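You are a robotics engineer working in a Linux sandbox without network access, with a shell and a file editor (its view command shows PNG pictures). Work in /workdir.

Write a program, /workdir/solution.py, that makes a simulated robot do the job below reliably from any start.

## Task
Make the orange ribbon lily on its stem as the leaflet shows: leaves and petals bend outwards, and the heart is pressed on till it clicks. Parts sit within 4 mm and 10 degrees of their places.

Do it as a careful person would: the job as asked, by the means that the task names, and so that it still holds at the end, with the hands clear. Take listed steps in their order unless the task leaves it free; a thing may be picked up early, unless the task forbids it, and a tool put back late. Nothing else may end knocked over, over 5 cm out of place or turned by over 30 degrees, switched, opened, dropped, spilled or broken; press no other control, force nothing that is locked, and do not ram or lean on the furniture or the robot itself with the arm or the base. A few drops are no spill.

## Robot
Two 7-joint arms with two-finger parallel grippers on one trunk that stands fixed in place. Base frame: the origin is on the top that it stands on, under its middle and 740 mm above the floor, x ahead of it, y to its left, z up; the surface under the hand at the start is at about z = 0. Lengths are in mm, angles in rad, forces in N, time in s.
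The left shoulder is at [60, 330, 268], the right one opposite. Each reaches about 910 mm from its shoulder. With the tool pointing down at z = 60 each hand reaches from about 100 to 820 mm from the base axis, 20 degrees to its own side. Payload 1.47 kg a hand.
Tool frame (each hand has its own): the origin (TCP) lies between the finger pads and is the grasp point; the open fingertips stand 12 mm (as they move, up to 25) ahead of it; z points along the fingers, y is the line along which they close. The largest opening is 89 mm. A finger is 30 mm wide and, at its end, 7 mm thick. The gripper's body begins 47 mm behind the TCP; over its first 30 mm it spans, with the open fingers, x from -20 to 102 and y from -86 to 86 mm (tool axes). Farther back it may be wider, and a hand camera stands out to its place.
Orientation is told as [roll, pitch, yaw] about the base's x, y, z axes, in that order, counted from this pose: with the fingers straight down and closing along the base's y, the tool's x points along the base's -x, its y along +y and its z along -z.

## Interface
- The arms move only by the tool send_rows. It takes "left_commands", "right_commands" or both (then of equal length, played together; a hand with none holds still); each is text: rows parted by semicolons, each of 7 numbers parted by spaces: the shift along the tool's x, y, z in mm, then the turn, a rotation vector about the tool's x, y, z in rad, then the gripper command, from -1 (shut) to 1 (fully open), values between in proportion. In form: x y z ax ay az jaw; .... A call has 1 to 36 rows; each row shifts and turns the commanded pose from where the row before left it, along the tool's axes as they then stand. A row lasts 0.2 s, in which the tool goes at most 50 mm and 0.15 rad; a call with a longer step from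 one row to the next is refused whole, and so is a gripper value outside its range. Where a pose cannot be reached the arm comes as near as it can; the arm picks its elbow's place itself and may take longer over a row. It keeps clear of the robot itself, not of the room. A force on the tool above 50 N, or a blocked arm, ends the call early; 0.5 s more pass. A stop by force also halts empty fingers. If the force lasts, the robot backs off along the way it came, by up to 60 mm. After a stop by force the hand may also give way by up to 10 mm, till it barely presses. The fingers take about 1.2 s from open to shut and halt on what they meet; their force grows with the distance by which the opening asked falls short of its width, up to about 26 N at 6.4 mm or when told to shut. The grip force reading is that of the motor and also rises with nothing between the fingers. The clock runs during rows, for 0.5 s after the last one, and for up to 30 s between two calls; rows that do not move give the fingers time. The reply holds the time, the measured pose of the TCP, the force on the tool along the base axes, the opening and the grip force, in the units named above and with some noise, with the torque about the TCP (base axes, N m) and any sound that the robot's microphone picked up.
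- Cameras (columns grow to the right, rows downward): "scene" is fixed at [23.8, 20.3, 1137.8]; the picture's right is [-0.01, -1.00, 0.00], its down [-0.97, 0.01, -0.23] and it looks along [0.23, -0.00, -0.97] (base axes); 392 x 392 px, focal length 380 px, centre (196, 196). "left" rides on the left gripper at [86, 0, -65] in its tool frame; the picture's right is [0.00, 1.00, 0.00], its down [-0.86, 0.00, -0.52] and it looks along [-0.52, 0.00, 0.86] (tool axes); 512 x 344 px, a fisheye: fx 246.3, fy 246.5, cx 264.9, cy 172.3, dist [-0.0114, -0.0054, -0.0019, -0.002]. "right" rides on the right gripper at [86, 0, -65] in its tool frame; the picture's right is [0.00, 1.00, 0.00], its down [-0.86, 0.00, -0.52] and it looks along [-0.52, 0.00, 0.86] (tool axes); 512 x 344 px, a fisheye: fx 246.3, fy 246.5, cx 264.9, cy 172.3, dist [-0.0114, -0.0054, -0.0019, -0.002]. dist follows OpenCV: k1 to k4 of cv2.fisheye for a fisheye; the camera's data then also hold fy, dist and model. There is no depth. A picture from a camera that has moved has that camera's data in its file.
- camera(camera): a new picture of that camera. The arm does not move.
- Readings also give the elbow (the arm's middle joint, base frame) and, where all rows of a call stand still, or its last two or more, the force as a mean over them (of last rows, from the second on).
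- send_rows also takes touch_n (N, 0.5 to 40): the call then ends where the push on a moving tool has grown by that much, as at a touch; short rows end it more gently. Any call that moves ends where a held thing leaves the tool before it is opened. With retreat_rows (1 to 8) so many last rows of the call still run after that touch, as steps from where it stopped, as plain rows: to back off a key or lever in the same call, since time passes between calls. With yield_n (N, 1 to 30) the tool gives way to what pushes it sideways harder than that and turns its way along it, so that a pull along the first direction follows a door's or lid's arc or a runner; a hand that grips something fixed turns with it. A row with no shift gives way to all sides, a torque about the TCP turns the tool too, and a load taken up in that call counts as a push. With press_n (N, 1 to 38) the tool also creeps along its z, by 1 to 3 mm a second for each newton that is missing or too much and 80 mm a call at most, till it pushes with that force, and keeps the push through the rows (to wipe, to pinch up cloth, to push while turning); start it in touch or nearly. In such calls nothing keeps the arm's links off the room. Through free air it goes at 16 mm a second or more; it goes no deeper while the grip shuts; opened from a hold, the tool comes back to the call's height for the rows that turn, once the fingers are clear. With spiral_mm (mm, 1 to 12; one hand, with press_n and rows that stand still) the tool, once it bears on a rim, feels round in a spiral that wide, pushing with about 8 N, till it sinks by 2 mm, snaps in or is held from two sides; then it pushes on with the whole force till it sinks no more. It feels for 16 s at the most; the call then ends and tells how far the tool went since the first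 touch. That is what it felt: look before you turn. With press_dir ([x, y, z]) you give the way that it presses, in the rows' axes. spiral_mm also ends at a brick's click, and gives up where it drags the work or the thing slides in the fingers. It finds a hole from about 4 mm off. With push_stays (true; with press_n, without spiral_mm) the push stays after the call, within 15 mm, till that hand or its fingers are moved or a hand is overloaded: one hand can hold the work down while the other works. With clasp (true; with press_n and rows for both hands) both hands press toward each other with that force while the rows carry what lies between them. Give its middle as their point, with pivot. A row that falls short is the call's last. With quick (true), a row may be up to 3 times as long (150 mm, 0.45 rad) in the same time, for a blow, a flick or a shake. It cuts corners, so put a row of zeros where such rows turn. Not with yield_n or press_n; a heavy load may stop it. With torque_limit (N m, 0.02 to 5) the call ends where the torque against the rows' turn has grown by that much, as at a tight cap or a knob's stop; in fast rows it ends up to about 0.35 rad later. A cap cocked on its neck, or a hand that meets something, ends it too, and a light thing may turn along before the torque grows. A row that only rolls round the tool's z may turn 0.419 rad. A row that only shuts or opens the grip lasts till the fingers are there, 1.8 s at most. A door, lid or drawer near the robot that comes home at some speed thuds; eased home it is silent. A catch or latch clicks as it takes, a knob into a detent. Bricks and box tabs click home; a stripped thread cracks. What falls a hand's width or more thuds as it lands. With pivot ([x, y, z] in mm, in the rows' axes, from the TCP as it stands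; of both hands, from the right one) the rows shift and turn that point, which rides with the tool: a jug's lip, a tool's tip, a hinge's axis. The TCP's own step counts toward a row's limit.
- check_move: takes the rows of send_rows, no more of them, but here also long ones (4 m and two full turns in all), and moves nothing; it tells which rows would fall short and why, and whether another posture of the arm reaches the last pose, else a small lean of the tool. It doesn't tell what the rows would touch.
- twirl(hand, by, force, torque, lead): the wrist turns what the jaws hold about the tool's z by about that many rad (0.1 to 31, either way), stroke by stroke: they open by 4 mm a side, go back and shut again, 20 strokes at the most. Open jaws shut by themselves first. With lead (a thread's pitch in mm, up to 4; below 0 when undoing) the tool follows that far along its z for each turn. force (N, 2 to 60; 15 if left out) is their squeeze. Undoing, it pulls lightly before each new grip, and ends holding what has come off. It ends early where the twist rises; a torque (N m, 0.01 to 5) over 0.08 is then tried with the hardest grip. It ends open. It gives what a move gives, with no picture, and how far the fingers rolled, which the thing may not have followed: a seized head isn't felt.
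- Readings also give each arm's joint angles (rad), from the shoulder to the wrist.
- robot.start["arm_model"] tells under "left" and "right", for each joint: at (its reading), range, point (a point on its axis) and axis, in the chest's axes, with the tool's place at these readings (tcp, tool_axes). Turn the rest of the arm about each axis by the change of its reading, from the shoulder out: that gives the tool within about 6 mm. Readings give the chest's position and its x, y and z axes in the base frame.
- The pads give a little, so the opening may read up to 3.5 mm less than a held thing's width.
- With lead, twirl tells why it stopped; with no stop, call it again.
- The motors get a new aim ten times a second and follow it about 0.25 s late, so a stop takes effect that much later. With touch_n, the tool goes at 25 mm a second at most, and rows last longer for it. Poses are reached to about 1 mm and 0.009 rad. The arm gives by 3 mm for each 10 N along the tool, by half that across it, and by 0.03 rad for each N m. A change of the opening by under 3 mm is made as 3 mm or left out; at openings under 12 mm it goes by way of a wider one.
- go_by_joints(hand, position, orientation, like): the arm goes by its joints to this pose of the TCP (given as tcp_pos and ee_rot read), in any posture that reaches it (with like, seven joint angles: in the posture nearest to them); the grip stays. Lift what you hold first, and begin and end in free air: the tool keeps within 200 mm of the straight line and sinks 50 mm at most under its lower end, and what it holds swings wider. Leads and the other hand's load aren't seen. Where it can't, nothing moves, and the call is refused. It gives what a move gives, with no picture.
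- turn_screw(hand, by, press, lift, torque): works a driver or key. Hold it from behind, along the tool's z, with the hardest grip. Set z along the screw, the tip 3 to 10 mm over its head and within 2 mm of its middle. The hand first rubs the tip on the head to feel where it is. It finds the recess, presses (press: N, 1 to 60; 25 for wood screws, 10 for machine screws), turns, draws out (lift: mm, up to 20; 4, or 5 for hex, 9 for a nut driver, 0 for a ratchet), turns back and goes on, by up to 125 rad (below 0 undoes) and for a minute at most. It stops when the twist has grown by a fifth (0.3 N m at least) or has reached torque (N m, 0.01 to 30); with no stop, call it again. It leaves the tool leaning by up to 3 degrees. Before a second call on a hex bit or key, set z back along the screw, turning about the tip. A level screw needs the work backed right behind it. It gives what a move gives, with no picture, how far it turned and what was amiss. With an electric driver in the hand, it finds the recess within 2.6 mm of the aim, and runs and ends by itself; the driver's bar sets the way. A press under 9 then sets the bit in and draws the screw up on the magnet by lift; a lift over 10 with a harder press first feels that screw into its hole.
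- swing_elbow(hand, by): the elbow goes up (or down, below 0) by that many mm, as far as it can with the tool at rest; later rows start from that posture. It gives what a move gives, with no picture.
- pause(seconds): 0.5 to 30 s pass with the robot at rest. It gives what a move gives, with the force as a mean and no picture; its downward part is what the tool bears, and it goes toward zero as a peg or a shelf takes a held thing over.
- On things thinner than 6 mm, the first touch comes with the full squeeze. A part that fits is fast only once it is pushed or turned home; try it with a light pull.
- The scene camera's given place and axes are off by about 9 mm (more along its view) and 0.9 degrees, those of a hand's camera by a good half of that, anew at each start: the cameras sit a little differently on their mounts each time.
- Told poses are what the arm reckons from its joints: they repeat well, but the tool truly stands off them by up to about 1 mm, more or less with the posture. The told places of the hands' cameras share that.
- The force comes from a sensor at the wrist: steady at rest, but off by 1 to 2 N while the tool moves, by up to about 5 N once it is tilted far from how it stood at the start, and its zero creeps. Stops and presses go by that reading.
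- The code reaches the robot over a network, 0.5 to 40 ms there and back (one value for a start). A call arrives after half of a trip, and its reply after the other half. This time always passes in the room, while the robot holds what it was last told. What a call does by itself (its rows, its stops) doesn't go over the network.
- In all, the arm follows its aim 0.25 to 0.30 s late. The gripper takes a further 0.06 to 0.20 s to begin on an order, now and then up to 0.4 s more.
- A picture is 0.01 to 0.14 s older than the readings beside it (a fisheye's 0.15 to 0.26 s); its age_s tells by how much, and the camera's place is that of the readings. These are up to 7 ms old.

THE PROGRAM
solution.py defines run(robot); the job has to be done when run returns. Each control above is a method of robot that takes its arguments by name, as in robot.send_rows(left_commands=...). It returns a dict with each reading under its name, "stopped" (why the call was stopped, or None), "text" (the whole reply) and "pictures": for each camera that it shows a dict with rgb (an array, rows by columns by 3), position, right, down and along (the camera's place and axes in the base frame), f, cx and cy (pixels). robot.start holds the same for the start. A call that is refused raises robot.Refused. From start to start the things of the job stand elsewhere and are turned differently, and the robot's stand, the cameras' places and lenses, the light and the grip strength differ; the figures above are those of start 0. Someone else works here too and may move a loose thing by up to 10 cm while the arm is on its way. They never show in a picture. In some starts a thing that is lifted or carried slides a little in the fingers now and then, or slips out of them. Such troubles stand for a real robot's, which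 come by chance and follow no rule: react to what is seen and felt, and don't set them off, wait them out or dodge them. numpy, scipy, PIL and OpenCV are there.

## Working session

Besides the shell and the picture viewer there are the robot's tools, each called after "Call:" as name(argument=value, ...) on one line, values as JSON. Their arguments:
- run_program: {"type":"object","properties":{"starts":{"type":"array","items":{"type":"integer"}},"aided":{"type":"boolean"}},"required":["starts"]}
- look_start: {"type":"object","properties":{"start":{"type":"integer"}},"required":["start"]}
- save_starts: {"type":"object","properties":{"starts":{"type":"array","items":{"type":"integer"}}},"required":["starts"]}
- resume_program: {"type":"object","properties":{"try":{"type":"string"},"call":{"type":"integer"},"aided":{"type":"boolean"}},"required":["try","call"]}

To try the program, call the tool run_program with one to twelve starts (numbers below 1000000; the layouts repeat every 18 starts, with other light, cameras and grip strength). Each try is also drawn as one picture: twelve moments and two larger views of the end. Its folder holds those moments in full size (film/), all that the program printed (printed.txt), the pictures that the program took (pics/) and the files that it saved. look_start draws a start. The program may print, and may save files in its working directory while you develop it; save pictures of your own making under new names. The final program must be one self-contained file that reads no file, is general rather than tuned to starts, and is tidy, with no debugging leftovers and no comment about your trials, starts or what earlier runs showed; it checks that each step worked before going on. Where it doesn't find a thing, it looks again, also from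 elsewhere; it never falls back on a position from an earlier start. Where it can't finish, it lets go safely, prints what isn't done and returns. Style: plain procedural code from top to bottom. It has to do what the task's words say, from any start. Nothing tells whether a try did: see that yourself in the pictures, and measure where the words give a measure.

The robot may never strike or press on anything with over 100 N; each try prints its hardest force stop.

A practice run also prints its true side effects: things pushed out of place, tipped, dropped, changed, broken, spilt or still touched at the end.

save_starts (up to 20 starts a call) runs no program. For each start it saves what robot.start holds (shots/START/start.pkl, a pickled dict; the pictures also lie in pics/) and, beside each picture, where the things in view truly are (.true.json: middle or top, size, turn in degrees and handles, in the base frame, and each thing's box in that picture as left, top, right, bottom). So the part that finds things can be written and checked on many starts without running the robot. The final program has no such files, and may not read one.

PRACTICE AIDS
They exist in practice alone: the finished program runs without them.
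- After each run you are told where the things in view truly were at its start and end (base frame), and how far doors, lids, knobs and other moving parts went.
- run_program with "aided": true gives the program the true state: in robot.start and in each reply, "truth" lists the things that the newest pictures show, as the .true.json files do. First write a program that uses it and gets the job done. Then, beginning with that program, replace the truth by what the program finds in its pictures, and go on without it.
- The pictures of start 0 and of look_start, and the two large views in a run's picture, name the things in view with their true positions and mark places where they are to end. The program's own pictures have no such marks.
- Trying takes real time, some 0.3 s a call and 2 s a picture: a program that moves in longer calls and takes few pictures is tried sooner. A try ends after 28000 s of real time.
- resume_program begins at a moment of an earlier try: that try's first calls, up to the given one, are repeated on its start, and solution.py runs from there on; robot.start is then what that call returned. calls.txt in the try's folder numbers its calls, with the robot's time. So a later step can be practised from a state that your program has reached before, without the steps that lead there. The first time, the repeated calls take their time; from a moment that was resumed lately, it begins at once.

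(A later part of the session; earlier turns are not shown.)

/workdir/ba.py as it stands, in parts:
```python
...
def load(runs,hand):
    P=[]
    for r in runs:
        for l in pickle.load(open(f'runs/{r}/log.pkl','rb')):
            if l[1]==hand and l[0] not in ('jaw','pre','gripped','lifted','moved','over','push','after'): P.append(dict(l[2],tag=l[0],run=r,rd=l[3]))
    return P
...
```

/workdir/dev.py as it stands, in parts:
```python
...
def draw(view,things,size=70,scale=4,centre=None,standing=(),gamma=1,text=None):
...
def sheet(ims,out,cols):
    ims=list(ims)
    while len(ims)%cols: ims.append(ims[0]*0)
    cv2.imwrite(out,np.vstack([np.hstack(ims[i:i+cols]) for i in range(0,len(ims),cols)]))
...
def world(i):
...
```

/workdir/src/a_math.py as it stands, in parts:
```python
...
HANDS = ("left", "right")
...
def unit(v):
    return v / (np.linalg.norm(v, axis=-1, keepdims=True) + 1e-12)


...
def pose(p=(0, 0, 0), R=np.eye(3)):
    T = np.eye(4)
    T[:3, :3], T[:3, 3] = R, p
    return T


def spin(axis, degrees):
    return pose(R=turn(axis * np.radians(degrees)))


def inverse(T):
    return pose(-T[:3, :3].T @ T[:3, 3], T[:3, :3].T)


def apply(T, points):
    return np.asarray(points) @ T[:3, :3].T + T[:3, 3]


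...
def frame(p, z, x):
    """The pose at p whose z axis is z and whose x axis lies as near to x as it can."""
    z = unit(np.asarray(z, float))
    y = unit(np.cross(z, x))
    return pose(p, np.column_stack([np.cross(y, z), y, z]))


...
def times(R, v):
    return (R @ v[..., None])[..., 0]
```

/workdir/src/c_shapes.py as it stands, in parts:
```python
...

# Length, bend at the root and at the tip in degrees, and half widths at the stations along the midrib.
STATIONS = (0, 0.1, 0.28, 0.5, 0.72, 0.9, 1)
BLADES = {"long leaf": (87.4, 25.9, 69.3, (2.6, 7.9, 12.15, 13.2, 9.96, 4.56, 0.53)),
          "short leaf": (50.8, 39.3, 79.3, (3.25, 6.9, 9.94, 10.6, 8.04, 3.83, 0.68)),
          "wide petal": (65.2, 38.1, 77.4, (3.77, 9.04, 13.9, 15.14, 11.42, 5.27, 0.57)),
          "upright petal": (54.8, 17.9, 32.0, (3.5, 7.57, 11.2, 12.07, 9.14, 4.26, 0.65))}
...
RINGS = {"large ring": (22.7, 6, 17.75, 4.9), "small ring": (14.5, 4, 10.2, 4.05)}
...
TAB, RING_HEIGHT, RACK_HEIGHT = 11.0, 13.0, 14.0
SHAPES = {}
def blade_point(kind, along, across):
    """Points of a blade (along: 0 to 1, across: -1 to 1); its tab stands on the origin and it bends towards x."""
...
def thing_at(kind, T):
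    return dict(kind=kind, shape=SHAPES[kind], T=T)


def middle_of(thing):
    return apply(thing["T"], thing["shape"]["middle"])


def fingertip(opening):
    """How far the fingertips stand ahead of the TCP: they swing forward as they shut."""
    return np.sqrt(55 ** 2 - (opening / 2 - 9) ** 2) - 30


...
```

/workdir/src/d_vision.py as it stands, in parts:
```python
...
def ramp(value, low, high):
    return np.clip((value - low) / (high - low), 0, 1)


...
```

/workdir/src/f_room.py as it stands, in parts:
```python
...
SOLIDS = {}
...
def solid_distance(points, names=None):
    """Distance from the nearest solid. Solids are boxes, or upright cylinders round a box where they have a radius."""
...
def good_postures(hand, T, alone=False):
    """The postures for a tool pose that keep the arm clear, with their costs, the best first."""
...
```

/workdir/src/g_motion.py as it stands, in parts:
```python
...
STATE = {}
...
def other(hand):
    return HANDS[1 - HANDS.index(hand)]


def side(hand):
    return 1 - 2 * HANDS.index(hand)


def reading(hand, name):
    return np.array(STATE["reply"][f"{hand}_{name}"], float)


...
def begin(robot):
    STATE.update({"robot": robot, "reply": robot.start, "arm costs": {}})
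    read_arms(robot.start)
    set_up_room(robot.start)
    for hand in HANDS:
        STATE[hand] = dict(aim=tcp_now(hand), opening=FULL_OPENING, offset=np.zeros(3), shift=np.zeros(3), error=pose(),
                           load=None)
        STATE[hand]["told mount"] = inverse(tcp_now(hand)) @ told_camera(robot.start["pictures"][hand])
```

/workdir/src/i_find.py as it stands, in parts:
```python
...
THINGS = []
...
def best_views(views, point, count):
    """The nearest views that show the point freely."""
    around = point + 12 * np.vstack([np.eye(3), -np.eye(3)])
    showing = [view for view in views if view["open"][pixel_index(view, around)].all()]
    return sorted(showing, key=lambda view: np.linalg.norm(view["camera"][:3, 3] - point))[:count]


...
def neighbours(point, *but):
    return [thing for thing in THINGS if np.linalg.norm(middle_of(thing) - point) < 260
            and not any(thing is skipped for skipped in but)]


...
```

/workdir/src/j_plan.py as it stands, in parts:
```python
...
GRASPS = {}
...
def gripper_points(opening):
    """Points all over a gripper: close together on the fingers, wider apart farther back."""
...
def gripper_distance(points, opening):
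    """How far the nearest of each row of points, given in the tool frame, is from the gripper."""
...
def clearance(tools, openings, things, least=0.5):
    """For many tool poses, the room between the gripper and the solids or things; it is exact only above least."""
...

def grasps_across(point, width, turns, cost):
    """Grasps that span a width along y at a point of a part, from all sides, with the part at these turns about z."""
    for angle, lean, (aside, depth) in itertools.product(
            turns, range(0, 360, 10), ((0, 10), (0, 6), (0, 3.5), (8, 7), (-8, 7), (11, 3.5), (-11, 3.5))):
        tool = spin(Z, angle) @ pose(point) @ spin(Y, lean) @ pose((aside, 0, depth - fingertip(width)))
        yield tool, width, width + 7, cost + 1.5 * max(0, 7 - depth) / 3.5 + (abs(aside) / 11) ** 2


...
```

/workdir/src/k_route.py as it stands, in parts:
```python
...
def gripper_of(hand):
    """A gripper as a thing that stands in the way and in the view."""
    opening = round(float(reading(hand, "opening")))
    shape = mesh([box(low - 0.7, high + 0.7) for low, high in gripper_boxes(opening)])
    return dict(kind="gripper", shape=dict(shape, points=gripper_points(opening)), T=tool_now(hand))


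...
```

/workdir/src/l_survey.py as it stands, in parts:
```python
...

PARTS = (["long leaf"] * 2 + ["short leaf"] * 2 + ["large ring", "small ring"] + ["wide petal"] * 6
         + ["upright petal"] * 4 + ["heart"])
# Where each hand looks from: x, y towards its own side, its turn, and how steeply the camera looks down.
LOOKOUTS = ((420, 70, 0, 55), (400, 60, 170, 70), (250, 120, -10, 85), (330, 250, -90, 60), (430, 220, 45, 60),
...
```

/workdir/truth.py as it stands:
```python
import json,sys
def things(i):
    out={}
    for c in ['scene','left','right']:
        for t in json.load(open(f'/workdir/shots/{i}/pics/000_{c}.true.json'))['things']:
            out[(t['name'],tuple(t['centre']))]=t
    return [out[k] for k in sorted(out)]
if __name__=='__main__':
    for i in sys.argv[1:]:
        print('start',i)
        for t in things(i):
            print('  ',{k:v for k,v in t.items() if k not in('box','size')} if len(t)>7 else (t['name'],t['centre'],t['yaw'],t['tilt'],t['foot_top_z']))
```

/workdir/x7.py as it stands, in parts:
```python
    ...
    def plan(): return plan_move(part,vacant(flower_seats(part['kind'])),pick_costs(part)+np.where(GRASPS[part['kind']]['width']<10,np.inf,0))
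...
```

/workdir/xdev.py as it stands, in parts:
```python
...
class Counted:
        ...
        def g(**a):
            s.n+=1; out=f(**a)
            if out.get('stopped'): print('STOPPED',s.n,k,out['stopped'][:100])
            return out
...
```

```bash
cd /workdir/runs && for d in 008_start* 009_start1[0-3] 010* 011*; do echo $d $(stat -c '%w' $d | cut -c12-19) $(stat -c '%y' $d/log.pkl 2>/dev/null| cut -c12-19) $(stat -c '%y' $d/calls.txt | cut -c12-19) $(wc -l < $d/calls.txt) $(ls $d/pics | grep -c png); done; cat 011_start0/printed.txt; tail -5 011_start0/calls.txt | cut -c1-200; ls 011_start0; nproc; free -g | head -2
```

```text
008_start1 23:52:50 23:53:49 00:00:00 109 27
008_start2 23:52:59 23:53:59 00:00:00 108 27
008_start3 23:52:50 23:53:49 00:00:00 108 27
008_start4 23:53:11 23:54:13 00:00:00 108 27
008_start5 23:53:02 23:54:03 00:00:00 108 27
008_start6 23:52:50 23:53:49 00:00:00 109 27
008_start7 23:52:49 23:53:51 00:00:00 107 27
008_start8 23:53:00 23:54:00 00:00:00 108 27
008_start9 23:53:00 23:54:02 00:00:00 108 27
009_start10 23:54:47 23:55:53 00:00:00 109 27
009_start11 23:54:33 23:55:43 00:00:00 108 27
009_start12 23:54:33 23:55:43 00:00:00 108 27
009_start13 23:54:47 23:55:53 00:00:00 109 27
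010_start0 00:26:50 00:00:00 147 27
011_start0 00:30:08 00:00:00 319 13
   refit long leaf 0.92 [1.   0.26]
   above -0.24
right 11.893281880716472 [-0.5   0.   -0.87] True
   at grasp [-0.07  0.29  0.23] [ 0.06 -0.01 -0.12] 33.2 33.601560556330725
   gripped [0.08 0.03 0.05] 26.4 26.6 25.7
right True
True
   measure 0.87 0.71 [130.  92.   0. 488. 516.   0.] part [-1.42  0.71  0.37] 1.1 seat [-0.19  0.54 -1.03] 0.3
   measure 0.82 0.76 [118. 120.   0. 502. 496.   0.] part [ 0.21 -0.09 -0.06] 0.2 seat [ 0.29 -0.3  -0.26] 0.7
checkpoint over 172
probe [-1.06  0.29] z -4.3 f [-0.15  0.05  0.09]
probe [ 0.3  -0.27] z -2.9 f [-1.86  0.54  1.05]
probe [-0.49  0.03] z -4.5 f [0.02 0.16 0.04]
probe [0.87 0.07] z -2.3 f [-1.37  0.03  0.58]
probe [-0.86  0.1 ] z -4.5 f [0.02 0.1  0.13]
probe [1.16 0.06] z -0.6 f [-0.55 -0.2   2.65]
probe [-1.49  0.21] z -0.7 f [ 0.99 -0.44  3.1 ]
probe [0.   0.42] z -4.7 f [-0.06  0.06  0.19]
probe [ 0.05 -0.93] z -3.9 f [-0.04  0.66  0.28]
probe [-0.3   1.33] z -0.7 f [ 0.53 -0.91  3.27]
probe [-0.37 -0.93] z -4.5 f [0.12 1.25 0.5 ]
probe [0.14 2.05] z 0.1 f [ 0.8  -0.7   2.77]
probe [ 0.15 -2.31] z 0.1 f [ 0.6  -0.76  2.95]
   measure 0.83 0.76 [130. 123.   0. 496. 501.   0.] part [-0.02  0.71  0.61] 1.3 seat [-0.11 -0.08  0.04] 0.1
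probe [-0.12 -0.02] z -9.3 f [ 0.39 -1.16  3.34]
315 420.8 s send_rows
316 422.0 s send_rows
317 423.7 s send_rows
318 425.1 s send_rows
319 425.1 s camera
calls.txt
cp_over.pkl
film
film.png
m.png
pics
printed.txt
solution.py
views.pkl
2
               total        used        free      shared  buff/cache   available
Mem:               3           0           3           0           0           3
```

```bash
cd /workdir && python - <<'E'
import pickle
st,reply,th,so,ar,n=pickle.load(open('runs/011_start0/cp_over.pkl','rb'))
for k,v in reply.items(): print(k,str(v)[:700] if k=='text' else str(v)[:60])
print({k:(v[1],v[2]) for k,v in so.items()}.keys())
print(st['left']['offset'],st['left']['shift'],st['right']['offset'],st['right']['shift'])
E
cp -r src src_old
```

```text
stopped None
text time_s: 255.8
left_tcp_pos: [239.2, 93.3, 159.8]
left_ee_rot: [-0.007, -0.422, -0.517]
left_force: [-1.0, 0.1, 0.5]
left_mean force: [-1.01, 0.07, 0.6]
left_moment: [0.0, -0.14, 0.03]
left_opening: 88.9
left_gripper_force: 0.1
left_joint angles: [1.723, -0.342, -0.368, 2.621, 2.414, -0.672, 1.382]
left_elbow: [87.2, 379.0, 560.1]
right_tcp_pos: [303.7, 19.9, 119.4]
right_ee_rot: [0.009, 0.511, -1.361]
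right_force: [-0.1, -0.4, -0.1]
right_mean force: [-0.08, -0.57, -0.36]
right_moment: [0.05, -0.01, -0.01]
right_opening: 26.4
right_gripper_force: 26.4
right_joint angles: [-0.508, -0.358, 1.325, 2.538, 1.251, 0.791, -1.904]
right_elbow: [5.2, -241.0, 547.1]
right joints allow a turn about the
time_s 255.8
left_tcp_pos [239.2, 93.3, 159.8]
left_ee_rot [-0.007, -0.422, -0.517]
left_force [-1.0, 0.1, 0.5]
left_mean force [-1.01, 0.07, 0.6]
left_moment [0.0, -0.14, 0.03]
left_opening 88.9
left_gripper_force 0.1
left_joint angles [1.723, -0.342, -0.368, 2.621, 2.414, -0.672, 1.382]
left_elbow [87.2, 379.0, 560.1]
right_tcp_pos [303.7, 19.9, 119.4]
right_ee_rot [0.009, 0.511, -1.361]
right_force [-0.1, -0.4, -0.1]
right_mean force [-0.08, -0.57, -0.36]
right_moment [0.05, -0.01, -0.01]
right_opening 26.4
right_gripper_force 26.4
right_joint angles [-0.508, -0.358, 1.325, 2.538, 1.251, 0.791, -1.904]
right_elbow [5.2, -241.0, 547.1]
right joints allow a turn about the tool's z of [5.061, -1.222]
chest position [-0.2, 0.1, 268.2]
chest axes [[1.0, 0.0, 0.0], [0.0, 1.0, 0.0], [0.0, 0.0, 1.0]]
dict_keys(['table', 'stand', 'pole', 'camera', 'left flange', 'left foot', 'right flange', 'right foot', 'wall', 'leaflet', 'flower', 'mixed rack', 'wide rack', 'clutter 39', 'clutter 15', 'clutter 13'])
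[ 0.45257782  0.37575457 -1.14153556] [-0.37583204  0.63275451 -0.17529785] [ 1.19227613  0.69423437 -1.84764291] [ 0.37583323 -0.63275489 -0.78199919]
```

```bash
cd /workdir && python - <<'E'
s=open('src/j_plan.py').read()
head=s[:s.index('def grasps_across')]
new='''def rated(kind, tips):
    """Make grasps of these poses of the fingertips in a part's frame: centred on what lies between the pads, and
    the cheaper the more of the part the pads touch."""
    x, y, z = np.moveaxis((SHAPES[kind]["points"] - tips[:, None, :3, 3]) @ tips[:, :3, :3], -1, 0)
    margin = np.minimum(15 - np.abs(x), np.minimum(-z, z + 38))
    low, high = np.where(margin > 0, y, 40).min(1), np.where(margin > 0, y, -40).max(1)
    touch = np.min([np.sum(ramp(margin, 0, 4) * np.exp(-np.abs(y - edge[:, None])), 1) for edge in (low, high)], 0)
    width = np.maximum(high - low, 0)
    opening = np.maximum(2 * np.round(width / 2) + 7, 13)
    centre = np.column_stack([0 * width, (low + high) / 2, -fingertip(width)])
    local = np.stack([x, y, z], -1) - centre[:, None]
    free = touch > 0.25
    for size in np.unique(opening[free]):
        rows = free & (opening == size)
        free[rows] = gripper_distance(local[rows], size) > 2
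    tools = lifted(tips, times(tips[:, :3, :3], centre))
    return [dict(tool=tools[k], width=width[k], opening=opening[k], cost=3 / touch[k] ** 0.8) for k in np.flatnonzero(free)]


def build_grasps():
    """The grasps with which parts can be put in: blades by their edges, rings by the rim, the heart by its bud."""
    for kind in PARTS:
        if kind in BLADES:
            points, turns = [blade_point(kind, along, 1.0) * (1, 0, 1) for along in (0.43, 0.56, 0.68)], (0, 180)
        else:
            points, turns = ([8.2 * Z], range(0, 360, 30)) if kind in RINGS else ([35 * Z], (0, 180))
        spots = ((0, 0, 8), (0, 0, 3), (7, 0, 6), (-7, 0, 6), (11, 0, 3), (-11, 0, 3))
        if kind not in GRASPS:
            GRASPS[kind] = rated(kind, np.array([
                pose(point) @ spin(Z, angle) @ spin(Y, lean) @ pose(spot)
                for point, angle, lean, spot in itertools.product(points, turns, range(0, 360, 12), spots)]))


def makeshift_grasps(part):
    """Grasps from above across a lying blade or heart: on its foot, to pass it on, or anywhere else, to move it."""
    kind, T = part["kind"], part["T"]
    if kind in RINGS or T[2, 2] > 0.97:
        return []
    spine = [(pose(height * Z), Z) for height in (-5, -1, 3, 6)]
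    for along in (0.3, 0.6, 0.9) * (kind in BLADES):
        here, onward = blade_point(kind, np.array([along, along + 0.05]), 0.0)
        spine.append((pose(here), onward - here))
    tips = []
    for place, way in spine:
        way = unit(T[:3, :3] @ way)
        for yaw, lean, tilt in itertools.product((0, 20, 160, 180, 200, 340), (-25, 0, 25), (-20, 0, 20)):
            tool = frame((T @ place)[:3, 3], -Z, way) @ spin(Z, yaw) @ spin(Y, lean) @ spin(X, tilt)
            reach = 12 * (place[2, 3] < 10) * (way @ tool[:3, 2])
            tips += [tool @ pose((reach + depth) * Z) for depth in (1, 2, 3, 4.5, 7)]
    return rated(kind, inverse(T) @ np.array(tips))


def column(grasps, name):
    return np.array([grasp[name] for grasp in grasps])


def lifted(poses, by):
    poses = poses.copy()
    poses[..., :3, 3] += by
    return poses


def way_out(tools, distance=45):
    return lifted(tools, -distance * tools[..., :3, 2])


def cramp(room):
    """The cost of having little room."""
    return np.where(room > 0.7, 4 / (np.maximum(room, 0) + 0.5), np.inf)


def lean_cost(tools):
    return 1.5 * (1 + tools[..., 2, 2]) + 4 * np.maximum(0, tools[..., 2, 0])


def arm_cost(hand, *tools):
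    """The cost of the best postures for these tool poses."""
    total = 0
    for T in tools:
        key = hand, np.round(T[:3] * (4, 4, 4, 1 / 15)).tobytes()
        if key not in STATE["arm costs"]:
            STATE["arm costs"][key] = min(good_postures(hand, T, alone=True)[1], default=np.inf)
        total += STATE["arm costs"][key]
        if total == np.inf:
            break
    return total


# ---------------------------------------------------------------- the places on the flower

def the(kind):
    return next(thing for thing in THINGS if thing["kind"] == kind)


def seats_for(kind):
    """The vacant places of a kind of part, as the leaflet shows them: on what each lies and where, how deep the part
    goes in, and from where it is best looked at before."""
    if kind == "long leaf":
        base, place, angles, depth, hover = "pot", (21, 0, 53.7 - TAB), (0, 180), TAB, (10, 0, 30)
    elif kind == "short leaf":
        base, place, angles, depth, hover = "pot", (7.2, 0, 85.45 - TAB), (90, 270), TAB, (14, 0, 28)
    elif kind == "large ring":
        base, place, angles, depth, hover = "pot", 134.8 * Z, range(0, 360, 60), 36.6, (0, 0, 46)
    elif kind == "small ring":
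        base, place, angles, depth, hover = "pot", 147.8 * Z, range(45, 360, 90), 23.6, (0, 0, 33)
    elif kind == "heart":
        base, place, angles, depth, hover = "pot", 160.8 * Z, range(0, 360, 15), 10.6, (0, 0, 25)
    else:
        base = "large ring" if kind == "wide petal" else "small ring"
        _, count, distance, _ = RINGS[base]
        place, angles, depth, hover = (distance, 0, RING_HEIGHT - TAB), range(0, 360, 360 // count), TAB, (4, 0, 25)
    feet = np.array([thing["T"][:3, 3] for thing in THINGS if thing["home"]])
    seats = []
    for angle in angles:
        local = spin(Z, angle) @ pose(place)
        T = the(base)["T"] @ local
        if np.linalg.norm(feet - T[:3, 3], axis=1).min() > 5:
            seats.append(dict(base=the(base), local=local, T=T, depth=depth, hover=T[:3, :3] @ hover))
    return seats


# ---------------------------------------------------------------- choosing how to take a part and where to put it

def whims(part, count):
    """Random costs, so that a part is tried in another way after each failure."""
    return STATE["chance"].random(count) * 2 * min(part["failures"], 3)


def pickings(part, grasps, holder=None):
    """Those grasps for which there is room where the part is now, with the cost of that added, the cheapest first."""
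    others = neighbours(middle_of(part), part) + ([gripper_of(holder)] if holder else [])
    tools, openings = part["T"] @ column(grasps, "tool"), column(grasps, "opening")
    cost = column(grasps, "cost") + whims(part, len(grasps))
    cost += np.where(tools[:, 2, 2] < (0.6 if holder else -0.2), lean_cost(tools), np.inf)
    for poses, share in ((tools, 1), (way_out(tools), 0.2), (lifted(tools, 30 * Z), 0.2))[:2 if holder else 3]:
        rows = np.flatnonzero(np.isfinite(cost))
        cost[rows] += share * cramp(clearance(poses[rows], openings[rows], others))
    return [dict(grasps[k], cost=cost[k]) for k in np.argsort(cost) if cost[k] < np.inf]


def placings(part, grasps):
    """The ways to bring a part to a seat with these grasps and let go there, with that cost added, the cheapest first."""
    seats, options = seats_for(part["kind"]), []
    for seat in seats * bool(grasps):
        others = neighbours(seat["T"][:3, 3], part)
        tools, openings = seat["T"] @ column(grasps, "tool"), column(grasps, "opening") - 2
        cost = column(grasps, "cost") + whims(part, 1) + np.where(tools[:, 2, 2] < 0.1, lean_cost(tools), np.inf)
        cost[np.argsort(cost)[2400 // max(len(seats), 4):]] = np.inf
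        for poses, share in ((tools, 2), (lifted(tools, seat["depth"] * Z), 1), (way_out(tools), 0.2),
                             (lifted(tools, seat["hover"]), 0.5), (lifted(tools, seat["hover"] + 50 * Z), 0.2)):
            rows = np.flatnonzero(np.isfinite(cost))
            cost[rows] += share * cramp(clearance(poses[rows], openings[rows], others) - 0.7)
        options += [dict(grasps[k], cost=cost[k], seat=seat) for k in np.flatnonzero(np.isfinite(cost))]
    return sorted(options, key=lambda option: option["cost"])


def handiest(options, hands, part=None):
    """The cheapest option once the arm's postures count too: at the option's seat, and at the part if it is given."""
    best = None
    for option in options[:400]:
        if best and option["cost"] + 1 > best["cost"]:
            break
        places = [part["T"]] * bool(part) + ([option["seat"]["T"]] if "seat" in option else [])
        for hand in hands:
            cost = option["cost"] + arm_cost(hand, *(T @ option["tool"] for T in places))
            if cost < (best["cost"] if best else np.inf):
                best = dict(option, cost=cost, hand=hand)
    return best


def room_between(first, seconds):
    """The room between a gripper at one grasp of a part, and the other gripper at each of these grasps."""
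    points = apply(first["tool"], gripper_points(first["opening"]))
    tools, openings = column(seconds, "tool"), column(seconds, "opening")
    local = (points - tools[:, None, :3, 3]) @ tools[:, :3, :3]
    room = np.zeros(len(seconds))
    for opening in np.unique(openings):
        room[openings == opening] = gripper_distance(local[openings == opening], opening)
    return room


def plan_pick(part, hands):
    """How to take a loose part: so that it can go straight to its seat, be passed to the other hand, or at least be
    laid down where there is more room."""
    proper = pickings(part, GRASPS[part["kind"]])
    direct = handiest(placings(part, proper), hands, part)
    if direct and direct["cost"] < 12:
        return direct
    makeshift = makeshift_grasps(part)
    firsts = sorted(proper[:60] + (pickings(part, makeshift)[:200] if makeshift else []), key=lambda grasp: grasp["cost"])
    seconds = list({id(option["tool"]): option for option in placings(part, GRASPS[part["kind"]])[::-1]}.values())
    seconds = sorted(seconds, key=lambda option: option["cost"])[:120]
    options = []
    for first in firsts * bool(seconds):
        if not options or first["cost"] + seconds[0]["cost"] < min(column(options, "cost")) + 3:
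            onward = column(seconds, "cost") + 2 * cramp(room_between(first, seconds) - 0.7)
            options.append(dict(first, cost=first["cost"] + 3 + min(onward.min(), 25)))
    indirect = handiest(sorted(options, key=lambda option: option["cost"]), hands, part)
    return min(filter(None, (direct, indirect)), key=lambda plan: plan["cost"], default=None)


def grasp_now(hand):
    opening = max(2 * round(float(reading(hand, "opening")) / 2) + 7, 13)
    return dict(tool=inverse(STATE[hand]["load"][1]), opening=opening, cost=0.0)


def plan_meeting(hand):
    """A pose in free air in which the other hand can take the held part over, or else at least look at it."""
    part, grip = STATE[hand]["load"]
    grasps = GRASPS[part["kind"]]
    costs = 2 * cramp(room_between(grasp_now(hand), grasps) - 0.7)
    free = [dict(grasp, cost=grasp["cost"] + cost) for grasp, cost in zip(grasps, costs) if cost < np.inf]
    second = handiest(placings(part, free), [other(hand)])
    relative = {hand: pose(), other(hand): grip @ second["tool"]} if second else {hand: pose()}
    spots = np.array(list(itertools.product((200, 280, 360, 440), range(-240, 241, 60), (150, 220, 300, 380))))
    spots = spots[solid_distance(spots) > 125]
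    turns = np.array([pose(R=R) for R in Rotation.random(1500, random_state=0).as_matrix()])
    cost = sum(lean_cost(turns @ T) + 2 * side(which) * (turns @ T)[:, 1, 2] * (1 + ((turns @ T)[:, 1, 2] * side(which) > 0))
               + 3 * np.maximum(0, (turns @ T)[:, 2, 2] + 0.3) + np.maximum(0, -(turns @ T)[:, 0, 2]) for which, T in relative.items())
    cost = cost[:, None] + spots[:, 2] / 150 + np.abs(spots[:, 1]) / 150 + whims(part, len(spots))
    options = []
    for k, j in zip(*np.unravel_index(np.argsort(cost, None)[:400], cost.shape)):
        tools = {which: pose(spots[j]) @ turns[k] @ T for which, T in relative.items()}
        if len(options) > 2 and cost[k, j] + 2 > min(option[0] for option in options):
            break
        total = cost[k, j] + sum(arm_cost(which, T, way_out(T)) / 2 for which, T in tools.items())
        if total < np.inf and clearance(np.array([*tools.values()]), 89, neighbours(spots[j], part), 30).min() > 30:
            options.append((total, tools[hand]))
    return [T for _, T in sorted(options, key=lambda option: option[0])]
'''
open('src/j_plan.py','w').write(head+new)
s=open('src/c_shapes.py').read()
s=s.replace('return dict(kind=kind, shape=SHAPES[kind], T=T)','return dict(kind=kind, shape=SHAPES[kind], T=T, home=kind == "pot", failures=0)')
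s=s.replace('# Length, bend at','''PARTS = (["long leaf"] * 2 + ["short leaf"] * 2 + ["large ring", "small ring"] + ["wide petal"] * 6
         + ["upright petal"] * 4 + ["heart"])
# Length, bend at''')
open('src/c_shapes.py','w').write(s)
s=open('src/l_survey.py').read()
s=s[:s.index('PARTS = (')]+s[s.index('# Where each hand looks'):]
open('src/l_survey.py','w').write(s)
s=open('src/g_motion.py').read()
s=s.replace('"arm costs": {}})','"arm costs": {}, "chance": np.random.default_rng(0)})')
open('src/g_motion.py','w').write(s)
E
cat > t.py <<'E'
from dev import *
ang=lambda T: round(np.degrees(np.arccos(-T[2,2])))
for i in map(int,sys.argv[1:]):
    t=time.time(); V=world(i); out=[]
    if i==0: print({k:len(g) for k,g in GRASPS.items()},time.time()-t)
    todo=sorted(THINGS[3:],key=lambda p:(PARTS.index(p['kind']),p['T'][2,2]>.99))
    for p in todo:
        pl=plan_pick(p,HANDS); seat=seats_for(p['kind'])[0]
        tag=p['kind'][:3]+('^' if p['T'][2,2]>.99 else '')
        if pl and 'seat' in pl: out.append(f"{tag}:{pl['hand'][0]}{pl['cost']:.0f}/{ang(p['T']@pl['tool'])}/{ang(pl['seat']['T']@pl['tool'])}"); seat=pl['seat']
        elif pl:
            h=pl['hand']; STATE[h]['load']=p,inverse(pl['tool']); STATE['reply'][h+'_opening']=pl['width']; M=plan_meeting(h)
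            grasps=GRASPS[p['kind']]; room=room_between(grasp_now(h),grasps); sec=handiest(placings(p,[g for g,r in zip(grasps,room) if r>2]),[other(h)])
            out.append(f"{tag}:H{h[0]}{pl['cost']:.0f}/{ang(p['T']@pl['tool'])}/w{pl['width']:.0f}"+(f"/m{M[0][:3,3].astype(int).tolist()}" if M else '/NOMEET')+(f"/{sec['cost']:.0f}" if sec else '/NOSEC')); seat=sec['seat'] if sec else seat
            STATE[h]['load']=None
        else: out.append(f"{tag}:NONE@{middle_of(p).round()}")
        p['T']=seat['T']@(spin(Y,2) if p['kind'] in BLADES else pose()); p['home']=True
    print(i,round(time.time()-t),*[o.replace(' ','') for o in out],flush=True)
E
export OMP_NUM_THREADS=1 OPENBLAS_NUM_THREADS=1; (timeout 560 python t.py 0 3 > o1 2>&1 & timeout 560 python t.py 8 14 > o2 2>&1; wait); cat o1 o2
```

```text
{'long leaf': 902, 'short leaf': 1050, 'large ring': 2160, 'small ring': 2160, 'wide petal': 972, 'upright petal': 1020, 'heart': 360} 3.8113584518432617
Traceback (most recent call last):
  File "/workdir/t.py", line 12, in <module>
    h=pl['hand']; STATE[h]['load']=p,inverse(pl['tool']); STATE['reply'][h+'_opening']=pl['width']; M=plan_meeting(h)
                                                                                                      ~~~~~~~~~~~~^^^
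  File "/workdir/src/j_plan.py", line 272, in plan_meeting
    second = handiest(placings(part, free), [other(hand)])
  File "/workdir/src/j_plan.py", line 222, in handiest
    places = [part["T"]] * bool(part) + ([option["seat"]["T"]] if "seat" in option else [])
              ~~~~^^^^^
TypeError: 'NoneType' object is not subscriptable
Traceback (most recent call last):
  File "/workdir/t.py", line 12, in <module>
    h=pl['hand']; STATE[h]['load']=p,inverse(pl['tool']); STATE['reply'][h+'_opening']=pl['width']; M=plan_meeting(h)
                                                                                                      ~~~~~~~~~~~~^^^
  File "/workdir/src/j_plan.py", line 272, in plan_meeting
    second = handiest(placings(part, free), [other(hand)])
  File "/workdir/src/j_plan.py", line 222, in handiest
    places = [part["T"]] * bool(part) + ([option["seat"]["T"]] if "seat" in option else [])
              ~~~~^^^^^
TypeError: 'NoneType' object is not subscriptable
```

```bash
cd /workdir && python - <<'E'
s=open('src/j_plan.py').read()
s=s.replace('''places = [part["T"]] * bool(part) + ([option["seat"]["T"]] if "seat" in option else [])''','''places = [place["T"] for place in (part, option.get("seat")) if place]''')
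open('src/j_plan.py','w').write(s)
E
export OMP_NUM_THREADS=1 OPENBLAS_NUM_THREADS=1; (timeout 560 python t.py 0 3 > o1 2>&1 & timeout 560 python t.py 8 14 > o2 2>&1; wait); cat o1 o2
```

```text
{'long leaf': 902, 'short leaf': 1050, 'large ring': 2160, 'small ring': 2160, 'wide petal': 972, 'upright petal': 1020, 'heart': 360} 3.9280638694763184
0 87 lon:Hr7/20/w2/m[360,-120,150]/3 lon^:l5/2/0 sho:Hr8/0/w5/m[440,-60,220]/4 sho^:r5/3/0 lar^:r4/12/12 sma^:r3/1/0 wid:l5/4/48 wid:r3/1/36 wid:l3/8/36 wid:Hl13/0/w26/m[440,-60,220]/3 wid:NONE@[288.188.3.] wid^:r4/3/0 upr:Hr10/20/w6/m[440,-60,220]/2 upr:Hl11/20/w6/m[440,-60,220]/2 upr^:l5/21/24 upr^:l5/21/24 hea:NONE@[284.-33.9.]
3 69 lon:Hl7/20/w2/m[200,-60,150]/2 lon^:r5/14/12 sho:Hr9/20/w8/m[200,-60,150]/3 sho^:r5/4/0 lar:l3/8/24 sma^:r4/4/0 wid:r3/8/36 wid:l3/2/36 wid:l3/8/36 wid:Hl11/0/w28/m[200,-60,150]/3 wid:l5/3/36 wid^:l3/39/36 upr:Hl7/25/w6/m[200,-60,150]/2 upr:Hr7/0/w7/m[200,-60,150]/2 upr^:l5/20/24 upr^:l5/20/24 hea:NONE@[174.-112.9.]
8 68 lon:Hl9/25/w8/m[440,-60,150]/3 lon^:l5/38/36 sho:Hr7/0/w5/m[440,-60,150]/4 sho^:r5/2/0 lar^:l3/1/0 sma:r11/12/84 wid:r9/5/48 wid:l3/8/36 wid:l3/5/48 wid:r6/8/36 wid:Hl8/0/w5/m[440,-60,150]/3 wid^:l3/39/36 upr:Hl15/25/w14/m[440,-60,150]/2 upr:NONE@[499.-41.3.] upr^:l5/21/24 upr^:l5/21/24 hea:NONE@[350.-389.9.]
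14 76 lon:Hl7/20/w2/m[440,-180,150]/3 lon^:r4/38/36 sho:Hr7/0/w5/m[280,-180,150]/4 sho^:r5/3/0 lar^:l2/1/0 sma:Hl10/1/w29/m[360,0,380]/2 wid:r3/4/48 wid:r4/4/48 wid:r8/4/48 wid:l6/9/24 wid:l6/8/36 wid^:l3/37/36 upr:Hl10/20/w6/m[440,-180,150]/2 upr:Hr7/0/w3/m[440,180,150]/2 upr^:l5/21/24 upr^:l5/21/24 hea:NONE@[433.-62.10.]
```

```bash
cd /workdir && python - <<'E'
s=open('src/j_plan.py').read()
s=s.replace('"pot", 160.8 * Z, range(0, 360, 15), 10.6,','"pot", 166 * Z, range(0, 360, 15), 5.4,')
s=s.replace('column(grasps, "opening") - 2','column(grasps, "opening") - 3')
open('src/j_plan.py','w').write(s)
E
cat > t2.py <<'E'
from dev import *
i=int(sys.argv[1]); V=world(i); c=np.array(eval(sys.argv[2]))
p=min(THINGS,key=lambda t:np.linalg.norm(middle_of(t)[:2]-c))
print(p['kind'],p['T'],apply(p['T'],p['shape']['V']).min(0))
pr=pickings(p,GRASPS[p['kind']]); mk=makeshift_grasps(p); pm=pickings(p,mk)
print(len(pr),len(mk),len(pm),[round(g['cost']) for g in pr[:5]],[round(g['cost']) for g in pm[:5]])
tools=p['T']@column(mk,'tool'); r=clearance(tools,column(mk,'opening'),neighbours(middle_of(p),p),-5); print(np.sort(r)[::-1][:10])
for n in SOLIDS: print(n,solid_distance(middle_of(p),[n]).round(),end='; ')
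vs=best_views(V,middle_of(p),4); sheet([draw(v,[p],70,2.5) for v in vs],'v/a.png',4)
E
python t2.py 0 288,188; cp v/a.png v/b.png;  python t2.py 8 499,-41; python -c "
import cv2,numpy as np
cv2.imwrite('v/a.png',np.vstack([cv2.imread('v/b.png'),cv2.imread('v/a.png')]))"
```

```text
wide petal [[ -0.82   0.16  -0.56 323.98]
 [  0.34  -0.64  -0.68 196.9 ]
 [ -0.46  -0.75   0.47   3.13]
 [  0.     0.     0.     1.  ]] [250.56 165.13   0.3 ]
0 964 0 [] []
[0. 0. 0. 0. 0. 0. 0. 0. 0. 0.]
table 3.0; stand 284.0; pole 313.0; camera 1111.0; left flange 204.0; left foot 221.0; right flange 501.0; right foot 518.0; wall 397.0; leaflet 154.0; flower 40.0; mixed rack 272.0; wide rack 8.0; upright petal [[  0.45  -0.82  -0.35 505.71]
 [  0.38  -0.17   0.91 -75.59]
 [ -0.81  -0.54   0.24   3.15]
 [  0.     0.     0.     1.  ]] [483.41 -76.59   0.3 ]
0 1170 0 [] []
[ 0.41  0.41  0.09  0.09 -0.1  -0.1  -0.19 -0.19 -0.4  -0.4 ]
table 3.0; stand 440.0; pole 484.0; camera 888.0; left flange 509.0; left foot 526.0; right flange 461.0; right foot 478.0; wall 236.0; leaflet 18.0; flower 169.0; mixed rack 43.0; wide rack 250.0; 
```

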